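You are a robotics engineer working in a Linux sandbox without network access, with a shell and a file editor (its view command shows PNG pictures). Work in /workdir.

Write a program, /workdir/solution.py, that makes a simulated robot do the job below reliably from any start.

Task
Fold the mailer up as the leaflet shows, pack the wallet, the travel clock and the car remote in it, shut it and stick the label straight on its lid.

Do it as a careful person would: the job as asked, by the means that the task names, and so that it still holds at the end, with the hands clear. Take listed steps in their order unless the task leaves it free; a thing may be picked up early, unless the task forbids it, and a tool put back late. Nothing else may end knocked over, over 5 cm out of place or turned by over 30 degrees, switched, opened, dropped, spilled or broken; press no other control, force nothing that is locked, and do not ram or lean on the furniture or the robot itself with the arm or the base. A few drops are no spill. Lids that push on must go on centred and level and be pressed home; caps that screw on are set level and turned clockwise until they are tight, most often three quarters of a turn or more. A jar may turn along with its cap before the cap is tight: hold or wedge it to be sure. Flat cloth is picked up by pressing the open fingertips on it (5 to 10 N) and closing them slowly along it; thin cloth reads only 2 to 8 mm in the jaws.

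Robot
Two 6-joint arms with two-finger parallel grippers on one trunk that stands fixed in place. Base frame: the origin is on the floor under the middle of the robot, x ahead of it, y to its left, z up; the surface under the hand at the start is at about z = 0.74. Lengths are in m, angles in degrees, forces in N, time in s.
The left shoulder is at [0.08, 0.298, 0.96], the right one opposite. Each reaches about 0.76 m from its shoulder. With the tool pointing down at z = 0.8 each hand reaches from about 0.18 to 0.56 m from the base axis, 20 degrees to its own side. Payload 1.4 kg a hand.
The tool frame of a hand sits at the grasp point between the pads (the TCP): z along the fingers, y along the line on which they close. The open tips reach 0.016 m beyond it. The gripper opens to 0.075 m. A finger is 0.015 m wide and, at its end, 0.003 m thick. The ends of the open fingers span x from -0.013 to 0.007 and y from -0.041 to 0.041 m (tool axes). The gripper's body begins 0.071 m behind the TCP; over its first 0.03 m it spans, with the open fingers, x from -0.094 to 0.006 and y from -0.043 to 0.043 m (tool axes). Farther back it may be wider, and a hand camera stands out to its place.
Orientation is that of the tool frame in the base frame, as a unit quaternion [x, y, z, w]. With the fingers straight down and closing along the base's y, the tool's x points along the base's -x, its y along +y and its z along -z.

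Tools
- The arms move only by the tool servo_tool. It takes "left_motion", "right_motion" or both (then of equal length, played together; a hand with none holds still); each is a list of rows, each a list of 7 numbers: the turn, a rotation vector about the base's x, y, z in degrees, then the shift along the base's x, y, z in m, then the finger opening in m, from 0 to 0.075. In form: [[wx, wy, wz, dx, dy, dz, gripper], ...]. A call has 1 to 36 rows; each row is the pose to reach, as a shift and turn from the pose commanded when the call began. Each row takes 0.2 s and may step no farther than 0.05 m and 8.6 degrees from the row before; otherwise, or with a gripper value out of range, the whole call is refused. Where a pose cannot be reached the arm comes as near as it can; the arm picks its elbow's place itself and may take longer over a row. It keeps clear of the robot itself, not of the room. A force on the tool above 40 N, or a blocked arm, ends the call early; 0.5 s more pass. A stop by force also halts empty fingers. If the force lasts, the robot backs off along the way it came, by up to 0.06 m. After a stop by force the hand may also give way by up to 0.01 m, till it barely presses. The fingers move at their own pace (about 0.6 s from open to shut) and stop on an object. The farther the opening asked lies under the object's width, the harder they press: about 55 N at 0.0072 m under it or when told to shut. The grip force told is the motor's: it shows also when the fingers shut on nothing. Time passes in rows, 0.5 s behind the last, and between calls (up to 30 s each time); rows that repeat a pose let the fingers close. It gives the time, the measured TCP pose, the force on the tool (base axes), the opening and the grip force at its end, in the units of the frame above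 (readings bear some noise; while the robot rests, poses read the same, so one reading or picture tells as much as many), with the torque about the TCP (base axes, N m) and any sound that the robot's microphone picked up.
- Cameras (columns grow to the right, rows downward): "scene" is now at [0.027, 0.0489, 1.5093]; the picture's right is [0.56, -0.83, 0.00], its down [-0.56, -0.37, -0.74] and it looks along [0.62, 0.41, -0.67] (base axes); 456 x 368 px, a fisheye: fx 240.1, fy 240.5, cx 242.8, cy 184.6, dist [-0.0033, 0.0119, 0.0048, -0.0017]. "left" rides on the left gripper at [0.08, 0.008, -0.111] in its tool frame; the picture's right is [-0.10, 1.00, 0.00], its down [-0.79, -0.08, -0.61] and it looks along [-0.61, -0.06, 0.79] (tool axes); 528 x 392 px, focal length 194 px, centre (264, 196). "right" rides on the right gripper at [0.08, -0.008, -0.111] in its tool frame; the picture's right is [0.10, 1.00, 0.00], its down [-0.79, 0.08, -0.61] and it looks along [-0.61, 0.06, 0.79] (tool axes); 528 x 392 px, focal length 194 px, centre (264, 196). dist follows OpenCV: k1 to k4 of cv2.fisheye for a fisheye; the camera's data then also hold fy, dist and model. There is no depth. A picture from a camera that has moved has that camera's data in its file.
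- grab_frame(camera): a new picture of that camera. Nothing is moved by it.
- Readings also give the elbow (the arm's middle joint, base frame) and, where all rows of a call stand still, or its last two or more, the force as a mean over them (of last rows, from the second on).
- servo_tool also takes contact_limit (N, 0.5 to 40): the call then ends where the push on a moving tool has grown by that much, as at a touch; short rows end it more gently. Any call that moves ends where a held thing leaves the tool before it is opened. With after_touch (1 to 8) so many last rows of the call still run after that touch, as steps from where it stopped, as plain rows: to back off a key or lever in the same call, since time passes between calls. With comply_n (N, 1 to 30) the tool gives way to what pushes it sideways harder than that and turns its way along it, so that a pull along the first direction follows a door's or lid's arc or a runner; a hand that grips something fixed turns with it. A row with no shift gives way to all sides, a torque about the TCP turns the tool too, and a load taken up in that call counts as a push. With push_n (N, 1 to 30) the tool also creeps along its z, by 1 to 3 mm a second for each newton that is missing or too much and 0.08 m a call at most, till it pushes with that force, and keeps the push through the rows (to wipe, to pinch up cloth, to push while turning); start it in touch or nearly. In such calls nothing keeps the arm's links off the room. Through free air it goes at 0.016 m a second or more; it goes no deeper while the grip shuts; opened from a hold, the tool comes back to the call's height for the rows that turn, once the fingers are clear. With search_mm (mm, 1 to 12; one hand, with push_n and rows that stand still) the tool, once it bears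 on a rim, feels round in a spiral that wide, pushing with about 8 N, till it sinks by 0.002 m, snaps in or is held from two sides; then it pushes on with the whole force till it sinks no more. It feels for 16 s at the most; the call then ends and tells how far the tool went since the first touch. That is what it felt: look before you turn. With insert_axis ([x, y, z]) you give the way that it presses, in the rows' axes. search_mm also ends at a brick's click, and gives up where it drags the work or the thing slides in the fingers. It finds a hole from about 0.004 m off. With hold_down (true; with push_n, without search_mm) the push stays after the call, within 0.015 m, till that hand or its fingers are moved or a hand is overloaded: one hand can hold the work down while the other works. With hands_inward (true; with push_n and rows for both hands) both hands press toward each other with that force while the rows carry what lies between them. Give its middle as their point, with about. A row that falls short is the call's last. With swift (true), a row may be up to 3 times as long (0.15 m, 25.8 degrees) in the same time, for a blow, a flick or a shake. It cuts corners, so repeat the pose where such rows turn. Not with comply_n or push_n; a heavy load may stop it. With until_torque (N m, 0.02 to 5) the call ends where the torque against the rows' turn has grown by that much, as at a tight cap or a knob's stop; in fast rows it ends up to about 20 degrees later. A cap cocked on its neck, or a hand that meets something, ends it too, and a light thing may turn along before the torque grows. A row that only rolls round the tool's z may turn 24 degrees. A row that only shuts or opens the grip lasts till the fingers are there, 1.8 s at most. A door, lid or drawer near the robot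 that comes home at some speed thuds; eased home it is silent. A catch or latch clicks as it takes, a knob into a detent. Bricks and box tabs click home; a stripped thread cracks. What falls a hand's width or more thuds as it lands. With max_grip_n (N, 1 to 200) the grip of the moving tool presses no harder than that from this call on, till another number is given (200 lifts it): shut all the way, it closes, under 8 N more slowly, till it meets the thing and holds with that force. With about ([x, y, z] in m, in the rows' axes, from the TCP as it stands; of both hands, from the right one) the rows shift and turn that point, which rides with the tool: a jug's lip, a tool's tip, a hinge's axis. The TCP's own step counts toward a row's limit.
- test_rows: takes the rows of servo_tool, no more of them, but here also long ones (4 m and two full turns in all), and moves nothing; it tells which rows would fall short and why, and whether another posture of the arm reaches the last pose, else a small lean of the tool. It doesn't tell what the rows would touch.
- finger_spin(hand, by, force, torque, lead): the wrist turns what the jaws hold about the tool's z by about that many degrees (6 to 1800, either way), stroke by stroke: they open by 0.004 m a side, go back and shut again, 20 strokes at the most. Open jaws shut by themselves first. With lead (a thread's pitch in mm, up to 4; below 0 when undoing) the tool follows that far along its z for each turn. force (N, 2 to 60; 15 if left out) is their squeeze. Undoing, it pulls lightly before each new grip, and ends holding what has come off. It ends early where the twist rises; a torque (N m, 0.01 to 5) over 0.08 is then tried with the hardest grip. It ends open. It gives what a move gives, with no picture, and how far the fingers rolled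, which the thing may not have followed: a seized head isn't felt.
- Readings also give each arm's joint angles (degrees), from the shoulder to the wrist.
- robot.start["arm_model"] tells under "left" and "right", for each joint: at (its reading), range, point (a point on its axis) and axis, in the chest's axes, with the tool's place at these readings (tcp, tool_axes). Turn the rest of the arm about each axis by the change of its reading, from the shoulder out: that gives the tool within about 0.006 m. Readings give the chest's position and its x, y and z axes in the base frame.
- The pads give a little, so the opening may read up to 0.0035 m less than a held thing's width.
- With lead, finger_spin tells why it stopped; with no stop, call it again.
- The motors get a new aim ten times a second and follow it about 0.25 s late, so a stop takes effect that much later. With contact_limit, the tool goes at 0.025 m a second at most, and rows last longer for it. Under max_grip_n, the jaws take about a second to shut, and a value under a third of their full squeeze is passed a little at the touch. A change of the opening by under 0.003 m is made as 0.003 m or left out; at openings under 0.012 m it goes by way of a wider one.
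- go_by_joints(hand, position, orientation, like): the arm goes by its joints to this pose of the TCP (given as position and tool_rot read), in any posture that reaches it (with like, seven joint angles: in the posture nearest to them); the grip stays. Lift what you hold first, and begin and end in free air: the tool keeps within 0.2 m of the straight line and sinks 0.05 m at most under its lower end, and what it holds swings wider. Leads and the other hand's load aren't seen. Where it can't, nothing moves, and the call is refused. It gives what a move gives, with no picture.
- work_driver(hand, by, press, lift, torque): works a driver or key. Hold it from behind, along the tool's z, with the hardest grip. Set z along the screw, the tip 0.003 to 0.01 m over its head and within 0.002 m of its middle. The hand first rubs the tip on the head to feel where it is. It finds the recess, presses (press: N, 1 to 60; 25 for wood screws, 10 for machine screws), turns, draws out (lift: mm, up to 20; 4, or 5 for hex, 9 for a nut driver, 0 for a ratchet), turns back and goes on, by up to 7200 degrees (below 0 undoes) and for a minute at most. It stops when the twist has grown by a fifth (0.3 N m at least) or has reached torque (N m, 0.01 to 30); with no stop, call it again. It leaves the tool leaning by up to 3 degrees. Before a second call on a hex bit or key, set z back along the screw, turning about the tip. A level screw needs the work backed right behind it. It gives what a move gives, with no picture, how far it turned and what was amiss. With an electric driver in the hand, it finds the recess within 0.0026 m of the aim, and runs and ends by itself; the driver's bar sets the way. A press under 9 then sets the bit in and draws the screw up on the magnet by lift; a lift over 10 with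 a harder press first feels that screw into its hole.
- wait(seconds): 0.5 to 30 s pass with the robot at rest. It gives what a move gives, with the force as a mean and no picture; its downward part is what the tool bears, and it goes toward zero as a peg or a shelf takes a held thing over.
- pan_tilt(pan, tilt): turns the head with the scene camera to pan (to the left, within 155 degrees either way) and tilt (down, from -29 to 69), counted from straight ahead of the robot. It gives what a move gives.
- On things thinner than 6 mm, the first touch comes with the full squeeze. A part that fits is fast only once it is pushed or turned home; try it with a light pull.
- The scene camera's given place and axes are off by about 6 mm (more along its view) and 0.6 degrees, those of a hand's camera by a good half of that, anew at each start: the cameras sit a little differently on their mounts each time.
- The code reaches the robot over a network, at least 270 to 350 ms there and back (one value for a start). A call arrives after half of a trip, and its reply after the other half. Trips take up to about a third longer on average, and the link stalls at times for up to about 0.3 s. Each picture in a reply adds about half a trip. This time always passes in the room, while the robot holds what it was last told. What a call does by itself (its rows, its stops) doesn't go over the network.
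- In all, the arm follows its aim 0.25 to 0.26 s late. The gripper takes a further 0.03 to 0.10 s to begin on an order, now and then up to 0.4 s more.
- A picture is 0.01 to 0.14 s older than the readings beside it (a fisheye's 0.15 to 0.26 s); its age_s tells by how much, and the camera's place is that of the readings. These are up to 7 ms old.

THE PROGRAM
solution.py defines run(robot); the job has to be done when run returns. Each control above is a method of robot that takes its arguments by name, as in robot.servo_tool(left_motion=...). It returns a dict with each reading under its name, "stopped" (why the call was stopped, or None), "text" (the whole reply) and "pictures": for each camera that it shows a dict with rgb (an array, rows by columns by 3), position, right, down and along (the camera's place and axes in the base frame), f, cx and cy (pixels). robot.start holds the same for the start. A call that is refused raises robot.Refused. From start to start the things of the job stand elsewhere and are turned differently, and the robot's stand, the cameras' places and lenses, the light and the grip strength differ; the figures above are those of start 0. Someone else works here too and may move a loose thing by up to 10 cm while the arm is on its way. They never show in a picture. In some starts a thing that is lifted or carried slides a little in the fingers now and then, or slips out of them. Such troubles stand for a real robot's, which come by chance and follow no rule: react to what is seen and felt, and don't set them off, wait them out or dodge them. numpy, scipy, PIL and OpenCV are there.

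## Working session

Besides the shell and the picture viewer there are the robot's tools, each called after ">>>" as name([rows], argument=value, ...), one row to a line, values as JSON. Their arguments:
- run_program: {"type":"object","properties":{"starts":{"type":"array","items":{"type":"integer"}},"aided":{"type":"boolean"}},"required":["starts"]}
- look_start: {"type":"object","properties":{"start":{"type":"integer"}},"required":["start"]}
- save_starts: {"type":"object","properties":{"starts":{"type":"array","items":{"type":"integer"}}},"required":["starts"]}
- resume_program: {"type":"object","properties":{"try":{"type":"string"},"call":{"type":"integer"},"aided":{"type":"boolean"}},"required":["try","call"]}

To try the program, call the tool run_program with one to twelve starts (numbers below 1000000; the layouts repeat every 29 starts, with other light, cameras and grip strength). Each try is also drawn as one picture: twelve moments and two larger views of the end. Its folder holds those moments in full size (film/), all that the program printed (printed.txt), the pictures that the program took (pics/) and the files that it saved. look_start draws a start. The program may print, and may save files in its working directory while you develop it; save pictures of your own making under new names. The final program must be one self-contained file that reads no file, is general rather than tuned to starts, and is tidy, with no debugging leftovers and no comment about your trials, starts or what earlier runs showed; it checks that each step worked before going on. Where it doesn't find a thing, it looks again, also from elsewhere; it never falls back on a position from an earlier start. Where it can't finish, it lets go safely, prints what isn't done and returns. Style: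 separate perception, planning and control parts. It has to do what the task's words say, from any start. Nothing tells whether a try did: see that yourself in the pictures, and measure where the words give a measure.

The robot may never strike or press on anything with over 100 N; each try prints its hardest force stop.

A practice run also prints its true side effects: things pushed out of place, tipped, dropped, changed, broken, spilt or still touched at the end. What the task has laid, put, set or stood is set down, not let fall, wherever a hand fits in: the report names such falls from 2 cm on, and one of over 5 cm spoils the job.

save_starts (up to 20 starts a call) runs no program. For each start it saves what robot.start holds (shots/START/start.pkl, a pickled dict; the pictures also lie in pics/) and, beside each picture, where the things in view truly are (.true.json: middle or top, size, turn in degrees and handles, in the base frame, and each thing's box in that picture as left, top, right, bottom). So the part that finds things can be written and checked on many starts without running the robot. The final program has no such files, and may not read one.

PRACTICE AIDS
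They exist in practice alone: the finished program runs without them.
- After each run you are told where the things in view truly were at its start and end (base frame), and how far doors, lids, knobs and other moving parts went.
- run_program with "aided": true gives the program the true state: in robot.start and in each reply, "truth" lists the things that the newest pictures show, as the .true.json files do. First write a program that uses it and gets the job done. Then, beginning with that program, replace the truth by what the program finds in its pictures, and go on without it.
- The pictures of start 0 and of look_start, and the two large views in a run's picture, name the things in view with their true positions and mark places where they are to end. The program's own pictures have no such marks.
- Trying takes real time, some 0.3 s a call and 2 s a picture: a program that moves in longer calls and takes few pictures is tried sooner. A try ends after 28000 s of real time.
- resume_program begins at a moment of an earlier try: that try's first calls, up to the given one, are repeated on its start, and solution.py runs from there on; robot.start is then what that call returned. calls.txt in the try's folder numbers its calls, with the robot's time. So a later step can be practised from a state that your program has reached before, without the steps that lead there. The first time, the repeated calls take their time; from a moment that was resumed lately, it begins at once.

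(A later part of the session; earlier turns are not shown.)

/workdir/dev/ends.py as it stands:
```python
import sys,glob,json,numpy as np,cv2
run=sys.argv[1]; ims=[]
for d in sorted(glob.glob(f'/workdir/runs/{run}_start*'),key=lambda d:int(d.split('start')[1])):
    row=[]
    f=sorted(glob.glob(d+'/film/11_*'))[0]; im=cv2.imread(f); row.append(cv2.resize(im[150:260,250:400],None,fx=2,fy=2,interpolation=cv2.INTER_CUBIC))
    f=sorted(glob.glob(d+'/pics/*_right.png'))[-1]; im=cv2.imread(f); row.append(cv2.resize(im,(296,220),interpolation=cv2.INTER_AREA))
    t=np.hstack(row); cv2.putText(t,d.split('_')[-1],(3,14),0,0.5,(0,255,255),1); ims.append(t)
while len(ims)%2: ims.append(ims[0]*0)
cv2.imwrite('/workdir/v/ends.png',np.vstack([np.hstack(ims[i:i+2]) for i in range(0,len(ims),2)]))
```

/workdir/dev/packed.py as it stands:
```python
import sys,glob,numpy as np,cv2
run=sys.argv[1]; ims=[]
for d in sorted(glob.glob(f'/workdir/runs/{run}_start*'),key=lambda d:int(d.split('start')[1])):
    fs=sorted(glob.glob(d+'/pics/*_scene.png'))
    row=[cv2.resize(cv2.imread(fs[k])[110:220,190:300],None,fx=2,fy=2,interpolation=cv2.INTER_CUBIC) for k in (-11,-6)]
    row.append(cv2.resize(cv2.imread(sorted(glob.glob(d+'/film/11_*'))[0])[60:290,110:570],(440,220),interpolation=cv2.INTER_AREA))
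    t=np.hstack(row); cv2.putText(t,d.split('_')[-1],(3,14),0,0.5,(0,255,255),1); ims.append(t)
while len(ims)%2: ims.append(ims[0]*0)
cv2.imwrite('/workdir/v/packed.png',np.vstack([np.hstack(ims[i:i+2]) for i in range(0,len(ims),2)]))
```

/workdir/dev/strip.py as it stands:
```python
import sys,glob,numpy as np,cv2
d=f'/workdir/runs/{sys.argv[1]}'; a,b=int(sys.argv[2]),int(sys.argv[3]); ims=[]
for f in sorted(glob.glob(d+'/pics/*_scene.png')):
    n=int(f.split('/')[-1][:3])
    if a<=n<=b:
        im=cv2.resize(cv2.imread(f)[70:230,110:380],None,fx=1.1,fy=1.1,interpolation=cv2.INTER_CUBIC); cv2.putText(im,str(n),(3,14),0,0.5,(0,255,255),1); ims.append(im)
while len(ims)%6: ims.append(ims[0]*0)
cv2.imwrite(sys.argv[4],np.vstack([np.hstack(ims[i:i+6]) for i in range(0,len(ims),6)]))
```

>>> run_program(starts=[96,97,98,99,100,101,102,103,104,105,106,107], aided=false)

```text
start 96: the program ran to its end; ended at 1574 s after 528 calls; force stops 0; side effects: none; picture: runs/129_start96/film.png
truly, at the start (base frame, m): mailer middle [0.452, 0.131, 0.741], turned -113.0 degrees; wallet middle [0.486, 0.51, 0.748], turned -95.0 degrees; mailer inside top [0.456, 0.13, 0.743], turned -113.0 degrees; travel clock middle [0.603, 0.475, 0.748], turned -84.0 degrees; car remote middle [0.482, -0.154, 0.748], turned 127.0 degrees; label middle [0.698, -0.304, 0.815], turned -85.0 degrees; mailer right front ear middle [0.33, 0.056, 0.741], turned to -0.0 degrees (shut 90.0, open 0.0); mailer right inner wall middle [0.37, -0.063, 0.741], turned to -0.0 degrees (shut 90.0, open 0.0); mailer right wall top middle [0.385, -0.028, 0.741], turned to -0.0 degrees (shut 90.0, open 0.0); mailer right outer wall middle [0.4, 0.008, 0.741], turned to -0.0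 degrees (shut 90.0, open 0.0); mailer front wall middle [0.375, 0.164, 0.741], turned to 0.0 degrees (shut 90.0, open 0.0); mailer right back ear middle [0.483, -0.008, 0.741], turned to 0.0 degrees (shut 90.0, open 0.0); mailer back wall middle [0.53, 0.098, 0.741], turned to -0.0 degrees (shut 90.0, open 0.0); mailer right lid wing middle [0.561, -0.037, 0.741], turned to 0.0 degrees (shut 90.0, open 0.0); mailer left front ear middle [0.421, 0.271, 0.741], turned to -0.0 degrees (shut 90.0, open 0.0); mailer lid middle [0.606, 0.066, 0.741], turned to -0.0 degrees (shut 90.0, open 0.0)
truly, at the end (base frame, m): label middle [0.415, -0.025, 0.812], turned -87.0 degrees
truly, parts that move: mailer right front ear turns from 90 (shut) to 0 (open) degrees: -0 at the start, -13.6 to 155.8 on the way, 89.4 at the end; mailer right inner wall turns from 90 (shut) to 0 (open) degrees: -0 at the start, -0 to 127.9 on the way, 89.5 at the end; mailer right wall top turns from 90 (shut) to 0 (open) degrees: -0 at the start, -0.9 to 90.5 on the way, 89.9 at the end; mailer right outer wall turns from 90 (shut) to 0 (open) degrees: -0 at the start, -7.1 to 90.4 on the way, 89.6 at the end; mailer front wall turns from 90 (shut) to 0 (open) degrees: 0 at the start, 0 to 143 on the way, 89.3 at the end; mailer right back ear turns from 90 (shut) to 0 (open) degrees: 0 at the start, -5.6 to 155.7 on the way, 89.4 at the end; mailer back wall turns from 90 (shut) to 0 (open) degrees: -0 at the start, -0.4 to 91.4 on the way, 91.1 at the end; mailer right lid wing turns from 90 (shut) to 0 (open) degrees: 0 at the start, 0 to 155.7 on the way, 89.2 at the end
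The mailer is packed and shut. Its label lies within 1 degrees of straight.

start 97: the program ran to its end; ended at 1628 s after 570 calls; force stops 0; side effects: none; picture: runs/129_start97/film.png
truly, at the start (base frame, m): mailer middle [0.252, 0.032, 0.741], turned -95.0 degrees; wallet middle [0.545, 0.191, 0.748], turned -36.0 degrees; mailer inside top [0.256, 0.031, 0.743], turned -95.0 degrees; travel clock middle [0.417, 0.305, 0.748], turned 70.0 degrees; car remote middle [0.628, -0.186, 0.748], turned 124.0 degrees; label middle [0.423, -0.48, 0.815], turned -55.0 degrees; label feeder middle [0.462, -0.453, 0.777], turned -55.0 degrees; mailer left inner wall middle [0.269, 0.242, 0.741], turned to -0.0 degrees (shut 90.0, open 0.0); mailer left wall top middle [0.266, 0.204, 0.741], turned to -0.0 degrees (shut 90.0, open 0.0); mailer left outer wall middle [0.263, 0.165, 0.741], turned to -0.0 degrees (shut 90.0, open 0.0); mailer left front ear middle [0.179, 0.154, 0.741], turned to -0.0 degrees (shut 90.0, open 0.0); mailer left back ear middle [0.344, 0.141, 0.741], turned to 0.0 degrees (shut 90.0, open 0.0); mailer right inner wall middle [0.235, -0.178, 0.741], turned to -0.0 degrees (shut 90.0, open 0.0); mailer left lid wing middle [0.427, 0.131, 0.741], turned to 0.0 degrees (shut 90.0, open 0.0); mailer right wall top middle [0.238, -0.141, 0.741], turned to -0.0 degrees (shut 90.0, open 0.0)
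truly, at the end (base frame, m): label middle [0.421, -0.059, 0.812], turned -86.0 degrees; label feeder middle [0.462, -0.453, 0.777], turned -55.0 degrees
truly, parts that move: mailer left inner wall turns from 90 (shut) to 0 (open) degrees: -0 at the start, -0 to 127.4 on the way, 89.6 at the end; mailer left wall top turns from 90 (shut) to 0 (open) degrees: -0 at the start, -0 to 90.1 on the way, 89.9 at the end; mailer left outer wall turns from 90 (shut) to 0 (open) degrees: -0 at the start, -0.7 to 90.4 on the way, 89.6 at the end; mailer left front ear turns from 90 (shut) to 0 (open) degrees: -0 at the start, -14.3 to 163 on the way, 89.4 at the end; mailer left back ear turns from 90 (shut) to 0 (open) degrees: 0 at the start, -1.3 to 155.7 on the way, 89.4 at the end; mailer right inner wall turns from 90 (shut) to 0 (open) degrees: -0 at the start, -0 to 128.3 on the way, 89.5 at the end; mailer left lid wing turns from 90 (shut) to 0 (open) degrees: 0 at the start, -1.3 to 155 on the way, 89.2 at the end; mailer right wall top turns from 90 (shut) to 0 (open) degrees: -0 at the start, -0.6 to 90.3 on the way, 89.9 at the end
Interrupted: stopped in row 17 (right hand): the held thing left the tool; the commanded pose is now the measured one.
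The mailer is packed and shut. Its label lies within 1 degrees of straight.

start 98: the program ran to its end; ended at 1518 s after 529 calls; force stops 0; side effects: none; picture: runs/129_start98/film.png
truly, at the start (base frame, m): mailer middle [0.388, 0.004, 0.741], turned -81.0 degrees; wallet middle [0.401, 0.49, 0.748], turned 153.0 degrees; mailer inside top [0.392, 0.005, 0.743], turned -81.0 degrees; travel clock middle [0.325, 0.33, 0.748], turned 50.0 degrees; car remote middle [0.535, -0.195, 0.748], turned 34.0 degrees; label middle [0.376, -0.354, 0.815], turned -106.0 degrees; mailer left inner wall middle [0.355, 0.213, 0.741], turned to -0.0 degrees (shut 90.0, open 0.0); mailer left wall top middle [0.361, 0.175, 0.741], turned to -0.0 degrees (shut 90.0, open 0.0); mailer left outer wall middle [0.367, 0.137, 0.741], turned to -0.0 degrees (shut 90.0, open 0.0); mailer left back ear middle [0.452, 0.132, 0.741], turned to 0.0 degrees (shut 90.0, open 0.0); mailer left front ear middle [0.288, 0.106, 0.741], turned to -0.0 degrees (shut 90.0, open 0.0); label feeder middle [0.422, -0.367, 0.777], turned -106.0 degrees; mailer left lid wing middle [0.534, 0.142, 0.741], turned to 0.0 degrees (shut 90.0, open 0.0); mailer back wall middle [0.471, 0.018, 0.741], turned to -0.0 degrees (shut 90.0, open 0.0); mailer front wall middle [0.305, -0.009, 0.741], turned to 0.0 degrees (shut 90.0, open 0.0); mailer lid middle [0.553, 0.031, 0.741], turned to -0.0 degrees (shut 90.0, open 0.0)
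truly, at the end (base frame, m): label middle [0.417, -0.024, 0.812], turned -88.0 degrees; label feeder middle [0.422, -0.367, 0.777], turned -106.0 degrees
truly, parts that move: mailer left inner wall turns from 90 (shut) to 0 (open) degrees: -0 at the start, -0 to 128.8 on the way, 89.2 at the end; mailer left wall top turns from 90 (shut) to 0 (open) degrees: -0 at the start, -0 to 90.5 on the way, 90.2 at the end; mailer left outer wall turns from 90 (shut) to 0 (open) degrees: -0 at the start, -0.5 to 90.4 on the way, 89.6 at the end; mailer left back ear turns from 90 (shut) to 0 (open) degrees: 0 at the start, -1.3 to 149.4 on the way, 89.4 at the end; mailer left front ear turns from 90 (shut) to 0 (open) degrees: -0 at the start, -1.1 to 139.1 on the way, 89.4 at the end; mailer left lid wing turns from 90 (shut) to 0 (open) degrees: 0 at the start, -1.9 to 156.6 on the way, 89.2 at the end; mailer back wall turns from 90 (shut) to 0 (open) degrees: -0 at the start, -0 to 91.1 on the way, 91.1 at the end; mailer front wall turns from 90 (shut) to 0 (open) degrees: 0 at the start, 0 to 143 on the way, 89.3 at the end
Interrupted: stopped in row 9 (right hand): the held thing left the tool; the commanded pose is now the measured one.
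The mailer is packed and shut. Its label lies within 1 degrees of straight.

start 99: the program ran to its end; ended at 1579 s after 537 calls; force stops 0; side effects: none; picture: runs/129_start99/film.png
truly, at the start (base frame, m): mailer middle [0.394, 0.194, 0.741], turned -98.0 degrees; wallet middle [0.461, 0.493, 0.748], turned -46.0 degrees; mailer inside top [0.398, 0.193, 0.743], turned -98.0 degrees; travel clock middle [0.608, 0.614, 0.748], turned 142.0 degrees; car remote middle [0.65, -0.072, 0.748], turned -148.0 degrees; label middle [0.522, -0.246, 0.815], turned -95.0 degrees; label feeder middle [0.57, -0.251, 0.777], turned -95.0 degrees; mailer left inner wall middle [0.423, 0.402, 0.741], turned to -0.0 degrees (shut 90.0, open 0.0); mailer left front ear middle [0.328, 0.321, 0.741], turned to -0.0 degrees (shut 90.0, open 0.0); mailer left wall top middle [0.418, 0.365, 0.741], turned to -0.0 degrees (shut 90.0, open 0.0); mailer left outer wall middle [0.412, 0.326, 0.741], turned to -0.0 degrees (shut 90.0, open 0.0); mailer right inner wall middle [0.364, -0.015, 0.741], turned to -0.0 degrees (shut 90.0, open 0.0)
truly, at the end (base frame, m): label middle [0.425, -0.006, 0.812], turned -87.0 degrees
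truly, parts that move: mailer left inner wall turns from 90 (shut) to 0 (open) degrees: -0 at the start, -0 to 131.7 on the way, 90.2 at the end; mailer left front ear turns from 90 (shut) to 0 (open) degrees: -0 at the start, -11.4 to 162.9 on the way, 89.4 at the end; mailer left wall top turns from 90 (shut) to 0 (open) degrees: -0 at the start, -0 to 89.4 on the way, 89.2 at the end; mailer left outer wall turns from 90 (shut) to 0 (open) degrees: -0 at the start, -0 to 90.4 on the way, 89.6 at the end; mailer right inner wall turns from 90 (shut) to 0 (open) degrees: -0 at the start, -0 to 129.5 on the way, 90.2 at the end; mailer front wall turns from 90 (shut) to 0 (open) degrees: 0 at the start, 0 to 142 on the way, 89.3 at the end; mailer right outer wall turns from 90 (shut) to 0 (open) degrees: -0 at the start, -0.1 to 90.3 on the way, 89.6 at the end; mailer right front ear turns from 90 (shut) to 0 (open) degrees: -0 at the start, -11.4 to 154.2 on the way, 89.4 at the end
Interrupted: the remote cannot be taken up.
The mailer is packed and shut. Its label lies within 1 degrees of straight.

start 100: the program ran to its end; ended at 1495 s after 505 calls; force stops 0; side effects: none; picture: runs/129_start100/film.png
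truly, at the start (base frame, m): mailer middle [0.458, 0.052, 0.741], turned -88.0 degrees; wallet middle [0.491, 0.461, 0.748], turned -73.0 degrees; mailer inside top [0.462, 0.052, 0.743], turned -88.0 degrees; travel clock middle [0.695, 0.4, 0.748], turned -104.0 degrees; car remote middle [0.733, -0.082, 0.748], turned 8.0 degrees; label middle [0.496, -0.341, 0.815], turned -71.0 degrees; mailer left front ear middle [0.37, 0.165, 0.741], turned to -0.0 degrees (shut 90.0, open 0.0); mailer front wall middle [0.374, 0.048, 0.741], turned to 0.0 degrees (shut 90.0, open 0.0); mailer left outer wall middle [0.452, 0.186, 0.741], turned to -0.0 degrees (shut 90.0, open 0.0); mailer left wall top middle [0.45, 0.225, 0.741], turned to -0.0 degrees (shut 90.0, open 0.0); mailer left inner wall middle [0.449, 0.262, 0.741], turned to -0.0 degrees (shut 90.0, open 0.0); mailer left back ear middle [0.536, 0.172, 0.741], turned to 0.0 degrees (shut 90.0, open 0.0); label feeder middle [0.541, -0.326, 0.777], turned -71.0 degrees; mailer right front ear middle [0.38, -0.068, 0.741], turned to -0.0 degrees (shut 90.0, open 0.0); mailer back wall middle [0.542, 0.056, 0.741], turned to -0.0 degrees (shut 90.0, open 0.0); mailer right outer wall middle [0.464, -0.082, 0.741], turned to -0.0 degrees (shut 90.0, open 0.0)
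truly, at the end (base frame, m): label middle [0.414, -0.001, 0.812], turned -87.0 degrees
truly, parts that move: mailer left front ear turns from 90 (shut) to 0 (open) degrees: -0 at the start, -13 to 161.9 on the way, 89.4 at the end; mailer front wall turns from 90 (shut) to 0 (open) degrees: 0 at the start, 0 to 142.7 on the way, 89.3 at the end; mailer left outer wall turns from 90 (shut) to 0 (open) degrees: -0 at the start, -3.5 to 90.4 on the way, 89.6 at the end; mailer left wall top turns from 90 (shut) to 0 (open) degrees: -0 at the start, -0 to 90.1 on the way, 89.7 at the end; mailer left inner wall turns from 90 (shut) to 0 (open) degrees: -0 at the start, -0 to 128.5 on the way, 89.7 at the end; mailer left back ear turns from 90 (shut) to 0 (open) degrees: 0 at the start, -1.3 to 154.5 on the way, 89.4 at the end; mailer right front ear turns from 90 (shut) to 0 (open) degrees: -0 at the start, -13 to 154.2 on the way, 89.4 at the end; mailer back wall turns from 90 (shut) to 0 (open) degrees: -0 at the start, -0 to 91.1 on the way, 91.1 at the end
The mailer is packed and shut. Its label lies within 1 degrees of straight.

start 101: the program ran to its end; ended at 1453 s after 510 calls; force stops 0; side effects: none; picture: runs/129_start101/film.png
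truly, at the start (base frame, m): mailer middle [0.244, -0.047, 0.741], turned -95.0 degrees; wallet middle [0.433, 0.174, 0.748], turned 71.0 degrees; mailer inside top [0.248, -0.047, 0.743], turned -95.0 degrees; travel clock middle [0.518, 0.319, 0.748], turned -165.0 degrees; car remote middle [0.4, -0.296, 0.748], turned 11.0 degrees; label middle [0.518, -0.36, 0.815], turned -98.0 degrees; mailer left wall top middle [0.261, 0.125, 0.741], turned to -0.0 degrees (shut 90.0, open 0.0); mailer left outer wall middle [0.257, 0.087, 0.741], turned to -0.0 degrees (shut 90.0, open 0.0); mailer left inner wall middle [0.264, 0.163, 0.741], turned to -0.0 degrees (shut 90.0, open 0.0); mailer left back ear middle [0.338, 0.061, 0.741], turned to 0.0 degrees (shut 90.0, open 0.0); mailer left lid wing middle [0.421, 0.05, 0.741], turned to 0.0 degrees (shut 90.0, open 0.0); mailer left front ear middle [0.173, 0.077, 0.741], turned to -0.0 degrees (shut 90.0, open 0.0); mailer back wall middle [0.329, -0.055, 0.741], turned to -0.0 degrees (shut 90.0, open 0.0); mailer right back ear middle [0.316, -0.171, 0.741], turned to 0.0 degrees (shut 90.0, open 0.0); mailer right outer wall middle [0.232, -0.18, 0.741], turned to -0.0 degrees (shut 90.0, open 0.0); mailer right wall top middle [0.228, -0.219, 0.741], turned to -0.0 degrees (shut 90.0, open 0.0)
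truly, at the end (base frame, m): label middle [0.413, -0.004, 0.812], turned -87.0 degrees
truly, parts that move: mailer left wall top turns from 90 (shut) to 0 (open) degrees: -0 at the start, -0 to 90.4 on the way, 90.1 at the end; mailer left outer wall turns from 90 (shut) to 0 (open) degrees: -0 at the start, -0 to 90.4 on the way, 89.6 at the end; mailer left inner wall turns from 90 (shut) to 0 (open) degrees: -0 at the start, -0 to 134.8 on the way, 89.3 at the end; mailer left back ear turns from 90 (shut) to 0 (open) degrees: 0 at the start, -1.2 to 156.6 on the way, 89.4 at the end; mailer left lid wing turns from 90 (shut) to 0 (open) degrees: 0 at the start, -1.4 to 155.7 on the way, 89.2 at the end; mailer left front ear turns from 90 (shut) to 0 (open) degrees: -0 at the start, -13.1 to 160.4 on the way, 89.4 at the end; mailer back wall turns from 90 (shut) to 0 (open) degrees: -0 at the start, -0 to 91.1 on the way, 91.1 at the end; mailer right back ear turns from 90 (shut) to 0 (open) degrees: 0 at the start, -6.2 to 154.8 on the way, 89.4 at the end
The mailer is packed and shut. Its label lies within 1 degrees of straight.

start 102: the program ran to its end; ended at 1497 s after 519 calls; force stops 0; side effects: none; picture: runs/129_start102/film.png
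truly, at the start (base frame, m): mailer middle [0.346, 0.007, 0.741], turned -93.0 degrees; wallet middle [0.241, 0.212, 0.748], turned -102.0 degrees; mailer inside top [0.35, 0.007, 0.743], turned -93.0 degrees; travel clock middle [0.315, 0.443, 0.748], turned -124.0 degrees; car remote middle [0.22, -0.339, 0.748], turned 77.0 degrees; label middle [0.51, -0.266, 0.815], turned -85.0 degrees; mailer right wall top middle [0.338, -0.166, 0.741], turned to -0.0 degrees (shut 90.0, open 0.0); mailer left wall top middle [0.355, 0.179, 0.741], turned to -0.0 degrees (shut 90.0, open 0.0); mailer right inner wall middle [0.336, -0.204, 0.741], turned to -0.0 degrees (shut 90.0, open 0.0); mailer left inner wall middle [0.357, 0.217, 0.741], turned to -0.0 degrees (shut 90.0, open 0.0); mailer left outer wall middle [0.353, 0.141, 0.741], turned to -0.0 degrees (shut 90.0, open 0.0); mailer right outer wall middle [0.34, -0.127, 0.741], turned to -0.0 degrees (shut 90.0, open 0.0); mailer right back ear middle [0.423, -0.114, 0.741], turned to 0.0 degrees (shut 90.0, open 0.0); mailer left front ear middle [0.269, 0.127, 0.741], turned to -0.0 degrees (shut 90.0, open 0.0); mailer left back ear middle [0.435, 0.119, 0.741], turned to 0.0 degrees (shut 90.0, open 0.0); mailer right front ear middle [0.258, -0.105, 0.741], turned to -0.0 degrees (shut 90.0, open 0.0)
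truly, at the end (base frame, m): label middle [0.423, 0.016, 0.812], turned -87.0 degrees
truly, parts that move: mailer right wall top turns from 90 (shut) to 0 (open) degrees: -0 at the start, -0.6 to 90.7 on the way, 90.3 at the end; mailer left wall top turns from 90 (shut) to 0 (open) degrees: -0 at the start, -0 to 90.6 on the way, 90.3 at the end; mailer right inner wall turns from 90 (shut) to 0 (open) degrees: -0 at the start, -0 to 126.9 on the way, 89.1 at the end; mailer left inner wall turns from 90 (shut) to 0 (open) degrees: -0 at the start, -0 to 132.4 on the way, 89.1 at the end; mailer left outer wall turns from 90 (shut) to 0 (open) degrees: -0 at the start, -1.4 to 90.4 on the way, 89.6 at the end; mailer right outer wall turns from 90 (shut) to 0 (open) degrees: -0 at the start, -0.5 to 90.3 on the way, 89.6 at the end; mailer right back ear turns from 90 (shut) to 0 (open) degrees: 0 at the start, -5.3 to 160 on the way, 89.4 at the end; mailer left front ear turns from 90 (shut) to 0 (open) degrees: -0 at the start, -13.4 to 136.9 on the way, 89.4 at the end
The mailer is packed and shut. Its label lies within 1 degrees of straight.

start 103: the program ran to its end; ended at 1476 s after 511 calls; force stops 0; side effects: none; picture: runs/129_start103/film.png
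truly, at the start (base frame, m): mailer middle [0.413, 0.092, 0.741], turned -86.0 degrees; wallet middle [0.632, 0.443, 0.748], turned 55.0 degrees; mailer inside top [0.417, 0.092, 0.743], turned -86.0 degrees; travel clock middle [0.524, 0.363, 0.748], turned -49.0 degrees; car remote middle [0.751, -0.089, 0.748], turned 118.0 degrees; label middle [0.551, -0.308, 0.815], turned -91.0 degrees; mailer left inner wall middle [0.398, 0.302, 0.741], turned to -0.0 degrees (shut 90.0, open 0.0); mailer left wall top middle [0.401, 0.264, 0.741], turned to -0.0 degrees (shut 90.0, open 0.0); label feeder middle [0.599, -0.308, 0.777], turned -91.0 degrees; mailer left outer wall middle [0.403, 0.225, 0.741], turned to -0.0 degrees (shut 90.0, open 0.0); mailer right inner wall middle [0.427, -0.119, 0.741], turned to -0.0 degrees (shut 90.0, open 0.0); mailer left front ear middle [0.322, 0.202, 0.741], turned to -0.0 degrees (shut 90.0, open 0.0)
truly, at the end (base frame, m): label middle [0.415, -0.024, 0.812], turned -87.0 degrees
truly, parts that move: mailer left inner wall turns from 90 (shut) to 0 (open) degrees: -0 at the start, -0 to 133.6 on the way, 90.1 at the end; mailer left wall top turns from 90 (shut) to 0 (open) degrees: -0 at the start, -0 to 89.8 on the way, 89.3 at the end; mailer left outer wall turns from 90 (shut) to 0 (open) degrees: -0 at the start, -5.7 to 90.4 on the way, 89.6 at the end; mailer right inner wall turns from 90 (shut) to 0 (open) degrees: -0 at the start, -0 to 128.3 on the way, 89.7 at the end; mailer left front ear turns from 90 (shut) to 0 (open) degrees: -0 at the start, -13.7 to 155.1 on the way, 89.4 at the end; mailer right outer wall turns from 90 (shut) to 0 (open) degrees: -0 at the start, -4.7 to 90.3 on the way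, 89.6 at the end; mailer right back ear turns from 90 (shut) to 0 (open) degrees: 0 at the start, -6.2 to 159.6 on the way, 89.4 at the end; mailer right wall top turns from 90 (shut) to 0 (open) degrees: -0 at the start, -0.8 to 90.3 on the way, 89.7 at the end
The mailer is packed and shut. Its label lies within 1 degrees of straight.

start 104: the program ran to its end; ended at 1656 s after 570 calls; force stops 1, the hardest at 40 N; side effects: none; picture: runs/129_start104/film.png
truly, at the start (base frame, m): mailer middle [0.296, 0.027, 0.741], turned -88.0 degrees; wallet middle [0.482, 0.279, 0.748], turned 39.0 degrees; mailer inside top [0.3, 0.028, 0.743], turned -88.0 degrees; travel clock middle [0.337, 0.454, 0.748], turned 133.0 degrees; car remote middle [0.379, -0.31, 0.748], turned -167.0 degrees; label middle [0.537, -0.186, 0.815], turned -105.0 degrees; mailer left wall top middle [0.289, 0.2, 0.741], turned to -0.0 degrees (shut 90.0, open 0.0); mailer left inner wall middle [0.288, 0.238, 0.741], turned to -0.0 degrees (shut 90.0, open 0.0); mailer left outer wall middle [0.291, 0.161, 0.741], turned to -0.0 degrees (shut 90.0, open 0.0); mailer left back ear middle [0.374, 0.147, 0.741], turned to 0.0 degrees (shut 90.0, open 0.0); mailer right wall top middle [0.303, -0.145, 0.741], turned to -0.0 degrees (shut 90.0, open 0.0); mailer right outer wall middle [0.301, -0.106, 0.741], turned to -0.0 degrees (shut 90.0, open 0.0); mailer right inner wall middle [0.304, -0.183, 0.741], turned to -0.0 degrees (shut 90.0, open 0.0); mailer right back ear middle [0.383, -0.086, 0.741], turned to 0.0 degrees (shut 90.0, open 0.0); mailer left lid wing middle [0.458, 0.147, 0.741], turned to 0.0 degrees (shut 90.0, open 0.0); mailer right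 front ear middle [0.218, -0.092, 0.741], turned to -0.0 degrees (shut 90.0, open 0.0)
truly, at the end (base frame, m): label middle [0.434, -0.003, 0.812], turned -88.0 degrees
truly, parts that move: mailer left wall top turns from 90 (shut) to 0 (open) degrees: -0 at the start, -0 to 90.4 on the way, 89.8 at the end; mailer left inner wall turns from 90 (shut) to 0 (open) degrees: -0 at the start, -0 to 127.2 on the way, 89.6 at the end; mailer left outer wall turns from 90 (shut) to 0 (open) degrees: -0 at the start, -1.5 to 90.4 on the way, 89.6 at the end; mailer left back ear turns from 90 (shut) to 0 (open) degrees: 0 at the start, -1.3 to 151 on the way, 89.4 at the end; mailer right wall top turns from 90 (shut) to 0 (open) degrees: -0 at the start, -0 to 90.4 on the way, 89.8 at the end; mailer right outer wall turns from 90 (shut) to 0 (open) degrees: -0 at the start, -1.9 to 90.3 on the way, 89.6 at the end; mailer right inner wall turns from 90 (shut) to 0 (open) degrees: -0 at the start, -0 to 126.9 on the way, 89.6 at the end; mailer right back ear turns from 90 (shut) to 0 (open) degrees: 0 at the start, -6 to 160.2 on the way, 89.4 at the end
Interrupted: stopped in row 3 (right hand): the force on the tool passed its limit at 40 N (the readings are from after the stop); the commanded pose is now the measured one.
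Interrupted: stopped in row 5 (right hand): the held thing left the tool; the commanded pose is now the measured one.
The mailer is packed and shut. Its label lies within 2 degrees of straight.

start 105: the program ran to its end; ended at 1541 s after 528 calls; force stops 0; side effects: none; picture: runs/129_start105/film.png
truly, at the start (base frame, m): mailer middle [0.213, 0.166, 0.741], turned -82.0 degrees; wallet middle [0.336, 0.557, 0.748], turned -147.0 degrees; mailer inside top [0.217, 0.167, 0.743], turned -82.0 degrees; travel clock middle [0.358, 0.432, 0.748], turned 148.0 degrees; car remote middle [0.237, -0.195, 0.748], turned 115.0 degrees; label middle [0.378, -0.28, 0.815], turned -89.0 degrees; label feeder middle [0.426, -0.28, 0.777], turned -89.0 degrees; mailer left back ear middle [0.279, 0.293, 0.741], turned to 0.0 degrees (shut 90.0, open 0.0); mailer left wall top middle [0.189, 0.338, 0.741], turned to -0.0 degrees (shut 90.0, open 0.0); mailer left inner wall middle [0.183, 0.375, 0.741], turned to -0.0 degrees (shut 90.0, open 0.0); mailer left outer wall middle [0.194, 0.299, 0.741], turned to -0.0 degrees (shut 90.0, open 0.0); mailer left lid wing middle [0.362, 0.302, 0.741], turned to 0.0 degrees (shut 90.0, open 0.0); mailer back wall middle [0.297, 0.178, 0.741], turned to -0.0 degrees (shut 90.0, open 0.0); mailer lid middle [0.379, 0.19, 0.741], turned to -0.0 degrees (shut 90.0, open 0.0); mailer tuck flap middle [0.457, 0.201, 0.741], turned to -0.0 degrees (shut 90.0, open 0.0); mailer front wall middle [0.13, 0.155, 0.741], turned to -0.0 degrees (shut 90.0, open 0.0)
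truly, at the end (base frame, m): label middle [0.416, -0.029, 0.812], turned -86.0 degrees; label feeder middle [0.426, -0.28, 0.777], turned -89.0 degrees
truly, parts that move: mailer left back ear turns from 90 (shut) to 0 (open) degrees: 0 at the start, -1.3 to 146.9 on the way, 89.4 at the end; mailer left wall top turns from 90 (shut) to 0 (open) degrees: -0 at the start, -0 to 90 on the way, 89.5 at the end; mailer left inner wall turns from 90 (shut) to 0 (open) degrees: -0 at the start, -0 to 133.3 on the way, 89.9 at the end; mailer left outer wall turns from 90 (shut) to 0 (open) degrees: -0 at the start, -0.8 to 90.4 on the way, 89.6 at the end; mailer left lid wing turns from 90 (shut) to 0 (open) degrees: 0 at the start, -1.4 to 156.5 on the way, 89.2 at the end; mailer back wall turns from 90 (shut) to 0 (open) degrees: -0 at the start, -0 to 91.1 on the way, 91.1 at the end; mailer lid turns from 90 (shut) to 0 (open) degrees: -0 at the start, -1.5 to 91.5 on the way, 91.3 at the end; mailer tuck flap turns from 90 (shut) to 0 (open) degrees: -0 at the start, -1.8 to 145.3 on the way, 88.3 at the end
The mailer is packed and shut. Its label lies within 1 degrees of straight.

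start 106: the program ran to its end; ended at 1455 s after 490 calls; force stops 0; side effects: none; picture: runs/129_start106/film.png
truly, at the start (base frame, m): mailer middle [0.383, 0.046, 0.741], turned -81.0 degrees; wallet middle [0.546, 0.337, 0.748], turned -153.0 degrees; mailer inside top [0.387, 0.047, 0.743], turned -81.0 degrees; travel clock middle [0.509, 0.455, 0.748], turned 123.0 degrees; car remote middle [0.536, -0.138, 0.748], turned -5.0 degrees; label middle [0.394, -0.334, 0.815], turned -87.0 degrees; mailer right front ear middle [0.319, -0.081, 0.741], turned to -0.0 degrees (shut 90.0, open 0.0); mailer right outer wall middle [0.404, -0.086, 0.741], turned to -0.0 degrees (shut 90.0, open 0.0); mailer right wall top middle [0.41, -0.125, 0.741], turned to -0.0 degrees (shut 90.0, open 0.0); mailer right inner wall middle [0.415, -0.162, 0.741], turned to -0.0 degrees (shut 90.0, open 0.0); mailer front wall middle [0.3, 0.033, 0.741], turned to 0.0 degrees (shut 90.0, open 0.0); mailer right back ear middle [0.483, -0.056, 0.741], turned to 0.0 degrees (shut 90.0, open 0.0); mailer left front ear middle [0.284, 0.149, 0.741], turned to -0.0 degrees (shut 90.0, open 0.0); mailer left outer wall middle [0.363, 0.179, 0.741], turned to -0.0 degrees (shut 90.0, open 0.0); mailer left wall top middle [0.357, 0.217, 0.741], turned to -0.0 degrees (shut 90.0, open 0.0); mailer left inner wall middle [0.351, 0.255, 0.741], turned to -0.0 degrees (shut 90.0, open 0.0)
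truly, at the end (base frame, m): label middle [0.426, 0.014, 0.812], turned -86.0 degrees; label feeder middle [0.442, -0.331, 0.777], turned -87.0 degrees
truly, parts that move: mailer right front ear turns from 90 (shut) to 0 (open) degrees: -0 at the start, -13.8 to 153.1 on the way, 89.4 at the end; mailer right outer wall turns from 90 (shut) to 0 (open) degrees: -0 at the start, -0.1 to 90.3 on the way, 89.6 at the end; mailer right wall top turns from 90 (shut) to 0 (open) degrees: -0 at the start, -0.5 to 90.1 on the way, 89.7 at the end; mailer right inner wall turns from 90 (shut) to 0 (open) degrees: -0 at the start, -0 to 125.8 on the way, 89.7 at the end; mailer front wall turns from 90 (shut) to 0 (open) degrees: 0 at the start, 0 to 143.1 on the way, 89.3 at the end; mailer right back ear turns from 90 (shut) to 0 (open) degrees: 0 at the start, -5.4 to 155.9 on the way, 89.4 at the end; mailer left front ear turns from 90 (shut) to 0 (open) degrees: -0 at the start, -13.8 to 141.3 on the way, 89.4 at the end; mailer left outer wall turns from 90 (shut) to 0 (open) degrees: -0 at the start, -1.3 to 90.4 on the way, 89.6 at the end
The mailer is packed and shut. Its label lies within 1 degrees of straight.

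start 107: the program ran to its end; ended at 1483 s after 514 calls; force stops 0; side effects: none; picture: runs/129_start107/film.png
truly, at the start (base frame, m): mailer middle [0.433, 0.172, 0.741], turned -84.0 degrees; wallet middle [0.554, 0.394, 0.748], turned -3.0 degrees; mailer inside top [0.437, 0.172, 0.743], turned -84.0 degrees; travel clock middle [0.628, 0.58, 0.748], turned -27.0 degrees; car remote middle [0.375, -0.128, 0.748], turned -120.0 degrees; mailer right front ear middle [0.362, 0.048, 0.741], turned to -0.0 degrees (shut 90.0, open 0.0); mailer front wall middle [0.349, 0.163, 0.741], turned to 0.0 degrees (shut 90.0, open 0.0); mailer right outer wall middle [0.446, 0.039, 0.741], turned to -0.0 degrees (shut 90.0, open 0.0); mailer right wall top middle [0.45, 0.0, 0.741], turned to -0.0 degrees (shut 90.0, open 0.0); mailer right inner wall middle [0.454, -0.038, 0.741], turned to -0.0 degrees (shut 90.0, open 0.0); mailer right back ear middle [0.527, 0.064, 0.741], turned to 0.0 degrees (shut 90.0, open 0.0); mailer left inner wall middle [0.411, 0.382, 0.741], turned to -0.0 degrees (shut 90.0, open 0.0); mailer left front ear middle [0.338, 0.279, 0.741], turned to -0.0 degrees (shut 90.0, open 0.0); mailer back wall middle [0.517, 0.181, 0.741], turned to -0.0 degrees (shut 90.0, open 0.0); mailer left wall top middle [0.415, 0.344, 0.741], turned to -0.0 degrees (shut 90.0, open 0.0); mailer left outer wall middle [0.419, 0.305, 0.741], turned to -0.0 degrees (shut 90.0, open 0.0)
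truly, at the end (base frame, m): label middle [0.419, -0.01, 0.812], turned -89.0 degrees
truly, parts that move: mailer right front ear turns from 90 (shut) to 0 (open) degrees: -0 at the start, -11.1 to 152.4 on the way, 89.4 at the end; mailer front wall turns from 90 (shut) to 0 (open) degrees: 0 at the start, 0 to 141.8 on the way, 89.3 at the end; mailer right outer wall turns from 90 (shut) to 0 (open) degrees: -0 at the start, -0.2 to 90.3 on the way, 89.6 at the end; mailer right wall top turns from 90 (shut) to 0 (open) degrees: -0 at the start, -0.5 to 90 on the way, 89.5 at the end; mailer right inner wall turns from 90 (shut) to 0 (open) degrees: -0 at the start, -0 to 127.9 on the way, 89.9 at the end; mailer right back ear turns from 90 (shut) to 0 (open) degrees: 0 at the start, -5.4 to 156.2 on the way, 89.4 at the end; mailer left inner wall turns from 90 (shut) to 0 (open) degrees: -0 at the start, -0 to 133.6 on the way, 89.8 at the end; mailer left front ear turns from 90 (shut) to 0 (open) degrees: -0 at the start, -11.1 to 137.9 on the way, 89.4 at the end
The mailer is packed and shut. Its label lies within 1 degrees of straight.
```

```bash
cd /workdir; python dev/packed.py 129; python dev/ends.py 129; python dev/strip.py 129_start99 60 200 v/s99.png; ls runs/129_start99/pics | grep png | sed -n 30,90p | tr '\n' ' '
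```

```text
053_left.png 055_scene.png 056_left.png 058_scene.png 059_left.png 062_scene.png 063_left.png 065_scene.png 066_left.png 069_scene.png 070_scene.png 071_scene.png 072_scene.png 075_left.png 080_scene.png 082_left.png 090_scene.png 091_scene.png 093_left.png 101_scene.png 102_scene.png 104_right.png 112_scene.png 119_scene.png 120_right.png 121_left.png 124_scene.png 127_scene.png 128_right.png 129_left.png 140_scene.png 141_right.png 142_left.png 153_scene.png 154_right.png 155_left.png 158_scene.png 161_scene.png 162_right.png 163_left.png 178_scene.png 179_right.png 180_left.png 195_scene.png 196_right.png 197_left.png 205_scene.png 206_right.png 207_left.png 215_scene.png 216_right.png 217_left.png 228_scene.png 229_right.png 230_left.png 233_scene.png 234_right.png 235_left.png 238_scene.png 241_scene.png 242_right.png 
```

View /workdir/v/packed.png

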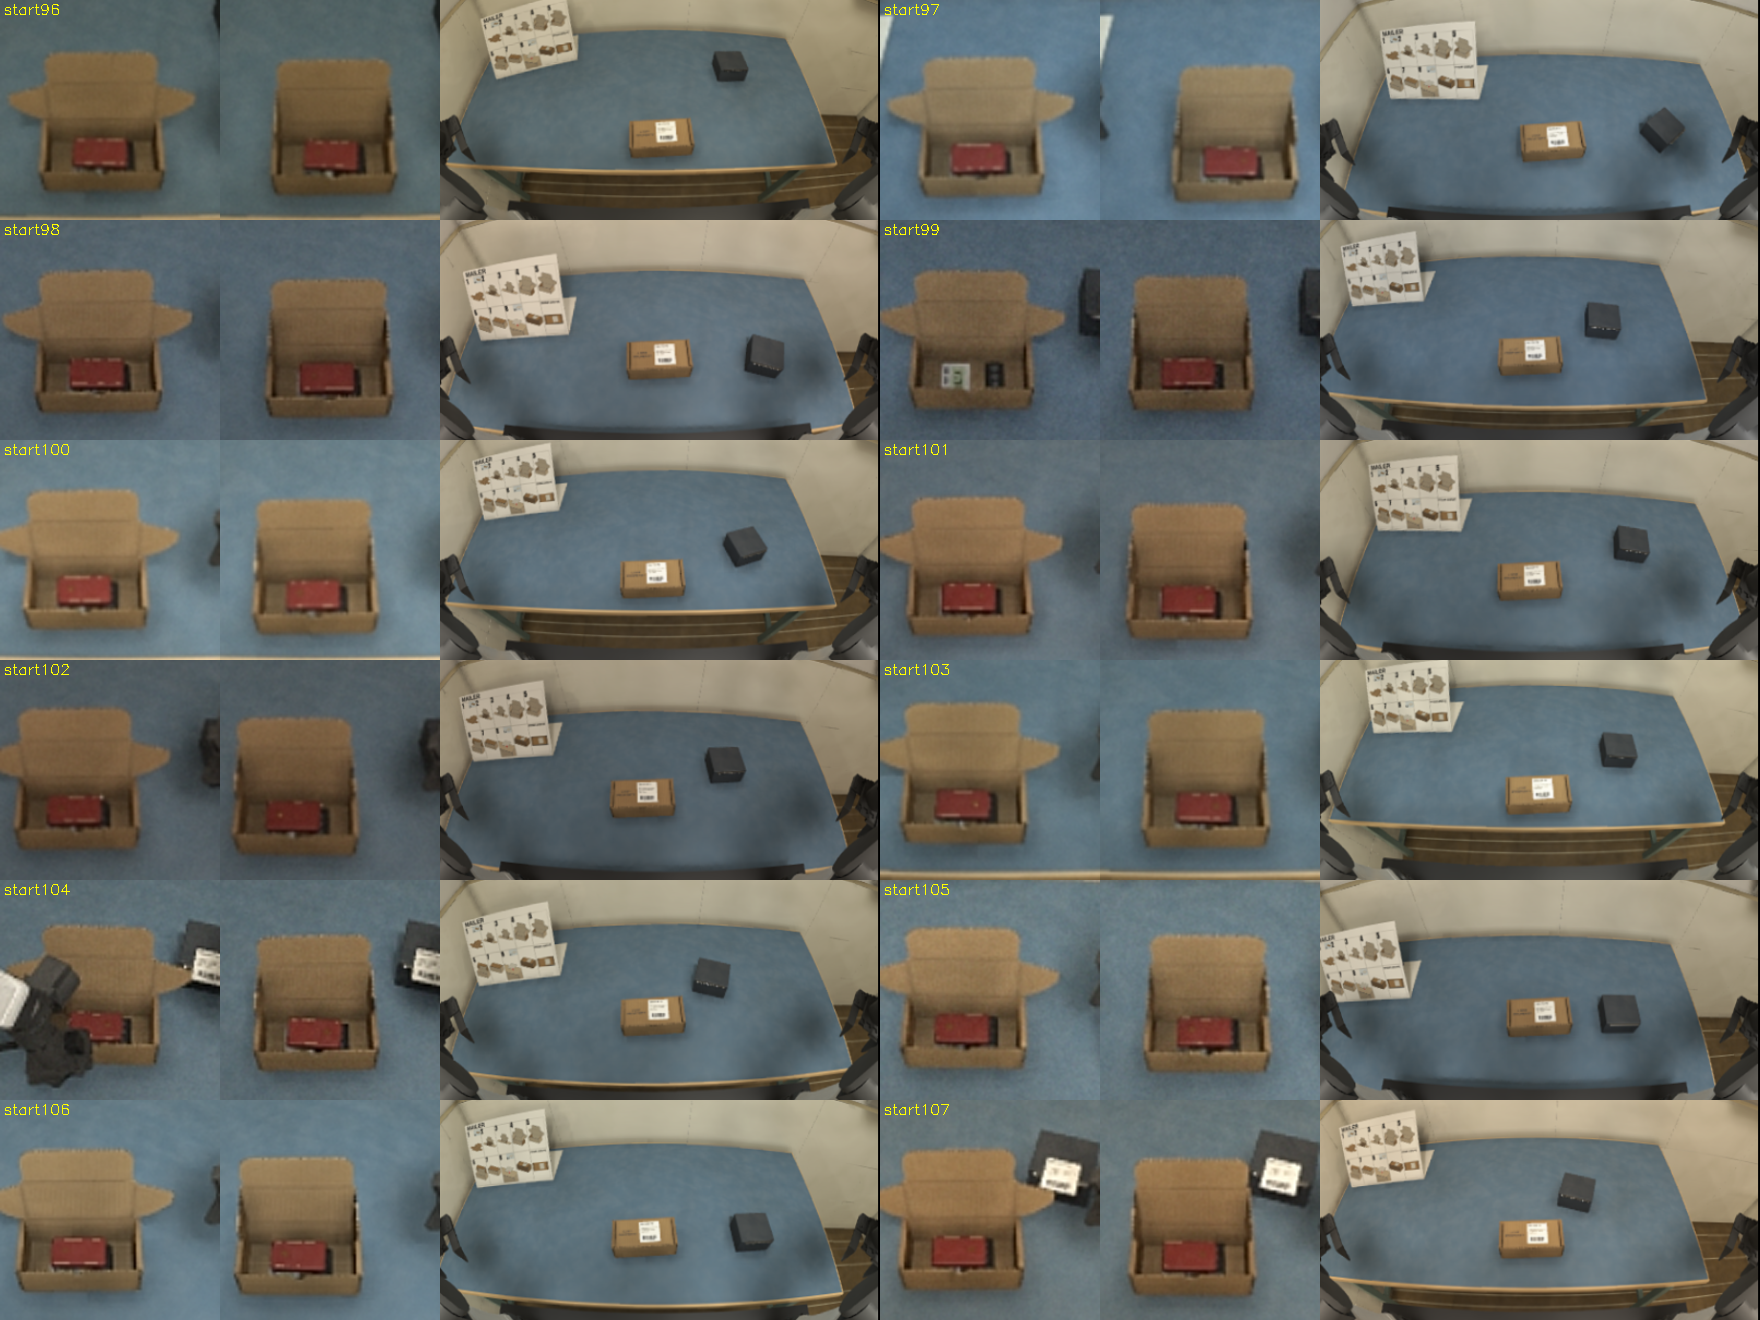

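```bash
cd /workdir; python dev/strip.py 129_start99 375 470 v/s99.png; ls runs/129_start99/pics | grep png | awk -F_ '$1>375 && $1<470' | tr '\n' ' '
```

```text
388_scene.png 389_right.png 390_left.png 397_scene.png 398_right.png 399_left.png 402_scene.png 403_right.png 404_left.png 407_scene.png 409_right.png 411_scene.png 413_right.png 415_scene.png 417_right.png 419_scene.png 421_right.png 423_scene.png 425_right.png 429_scene.png 430_right.png 431_left.png 432_scene.png 435_scene.png 437_right.png 445_scene.png 446_right.png 447_left.png 448_scene.png 451_scene.png 453_left.png 460_scene.png 461_right.png 462_left.png 463_scene.png 466_scene.png 468_left.png 
```

View /workdir/v/s99.png

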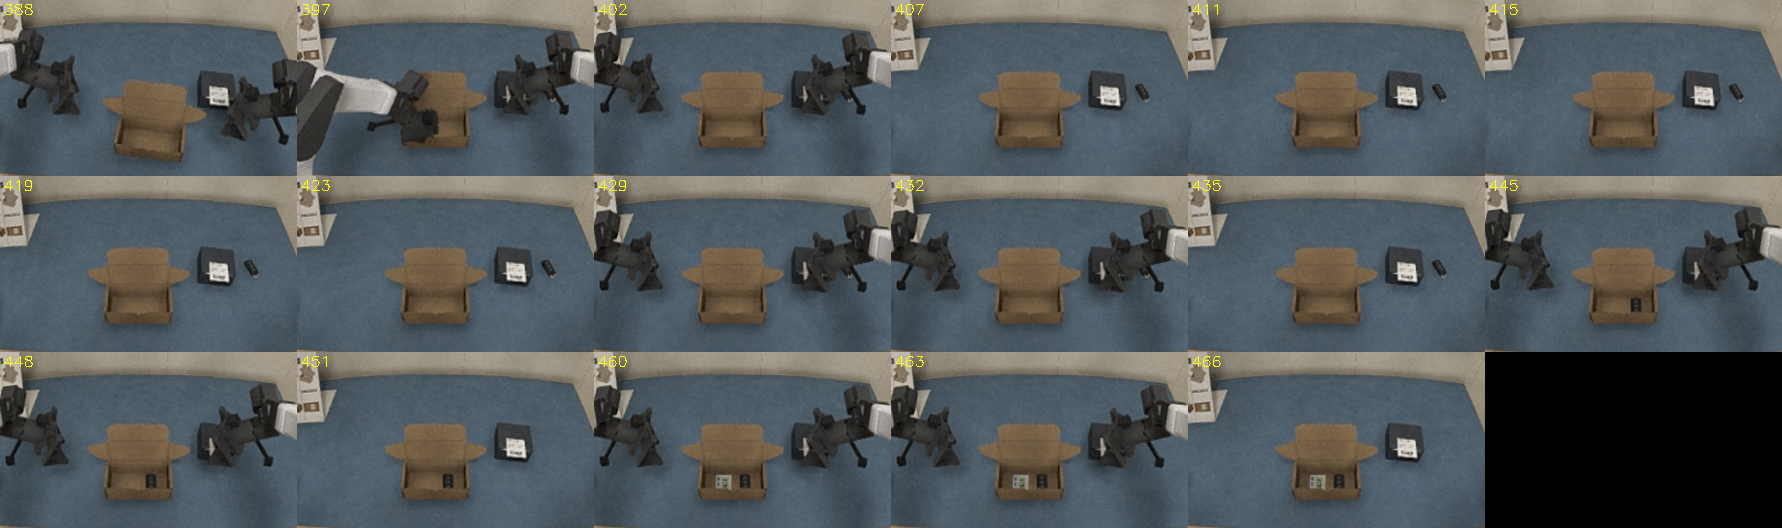

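```bash
cd /workdir; python - <<'E'
import cv2,numpy as np
d='runs/129_start99/pics/'
ims=[cv2.imread(d+f'{n}_right.png') for n in (409,413,417,421,425,437)]
cv2.imwrite('v/a.png',np.vstack([np.hstack(ims[:3]),np.hstack(ims[3:])]))
E
cat runs/129_start99/pics/409_right.json; echo; cat runs/129_start99/pics/437_right.json; echo;  cat runs/129_start99/pics/407_scene.json
```

```text
{"position": [0.4694, -0.5284, 0.8511], "right": [-0.712, 0.701, -0.0409], "down": [0.1251, 0.1837, 0.975], "along": [0.691, 0.689, -0.2184], "f": 194.4, "cx": 264.0, "cy": 196.0, "age_s": 0.122}
{"position": [0.4638, -0.5224, 0.8511], "right": [-0.6801, 0.7321, -0.0379], "down": [0.1343, 0.1752, 0.9754], "along": [0.7206, 0.6583, -0.2175], "f": 194.4, "cx": 264.0, "cy": 196.0, "age_s": 0.123}
{"position": [0.0235, 0.0, 1.4844], "right": [0.0, -1.0, 0.0], "down": [-0.8665, 0.0, -0.4992], "along": [0.4992, 0.0, -0.8665], "f": 240.1, "cx": 242.8, "cy": 184.6, "fy": 240.5, "dist": [-0.0033, 0.0119, 0.0048, -0.0017], "model": "fisheye", "age_s": 0.182}
```

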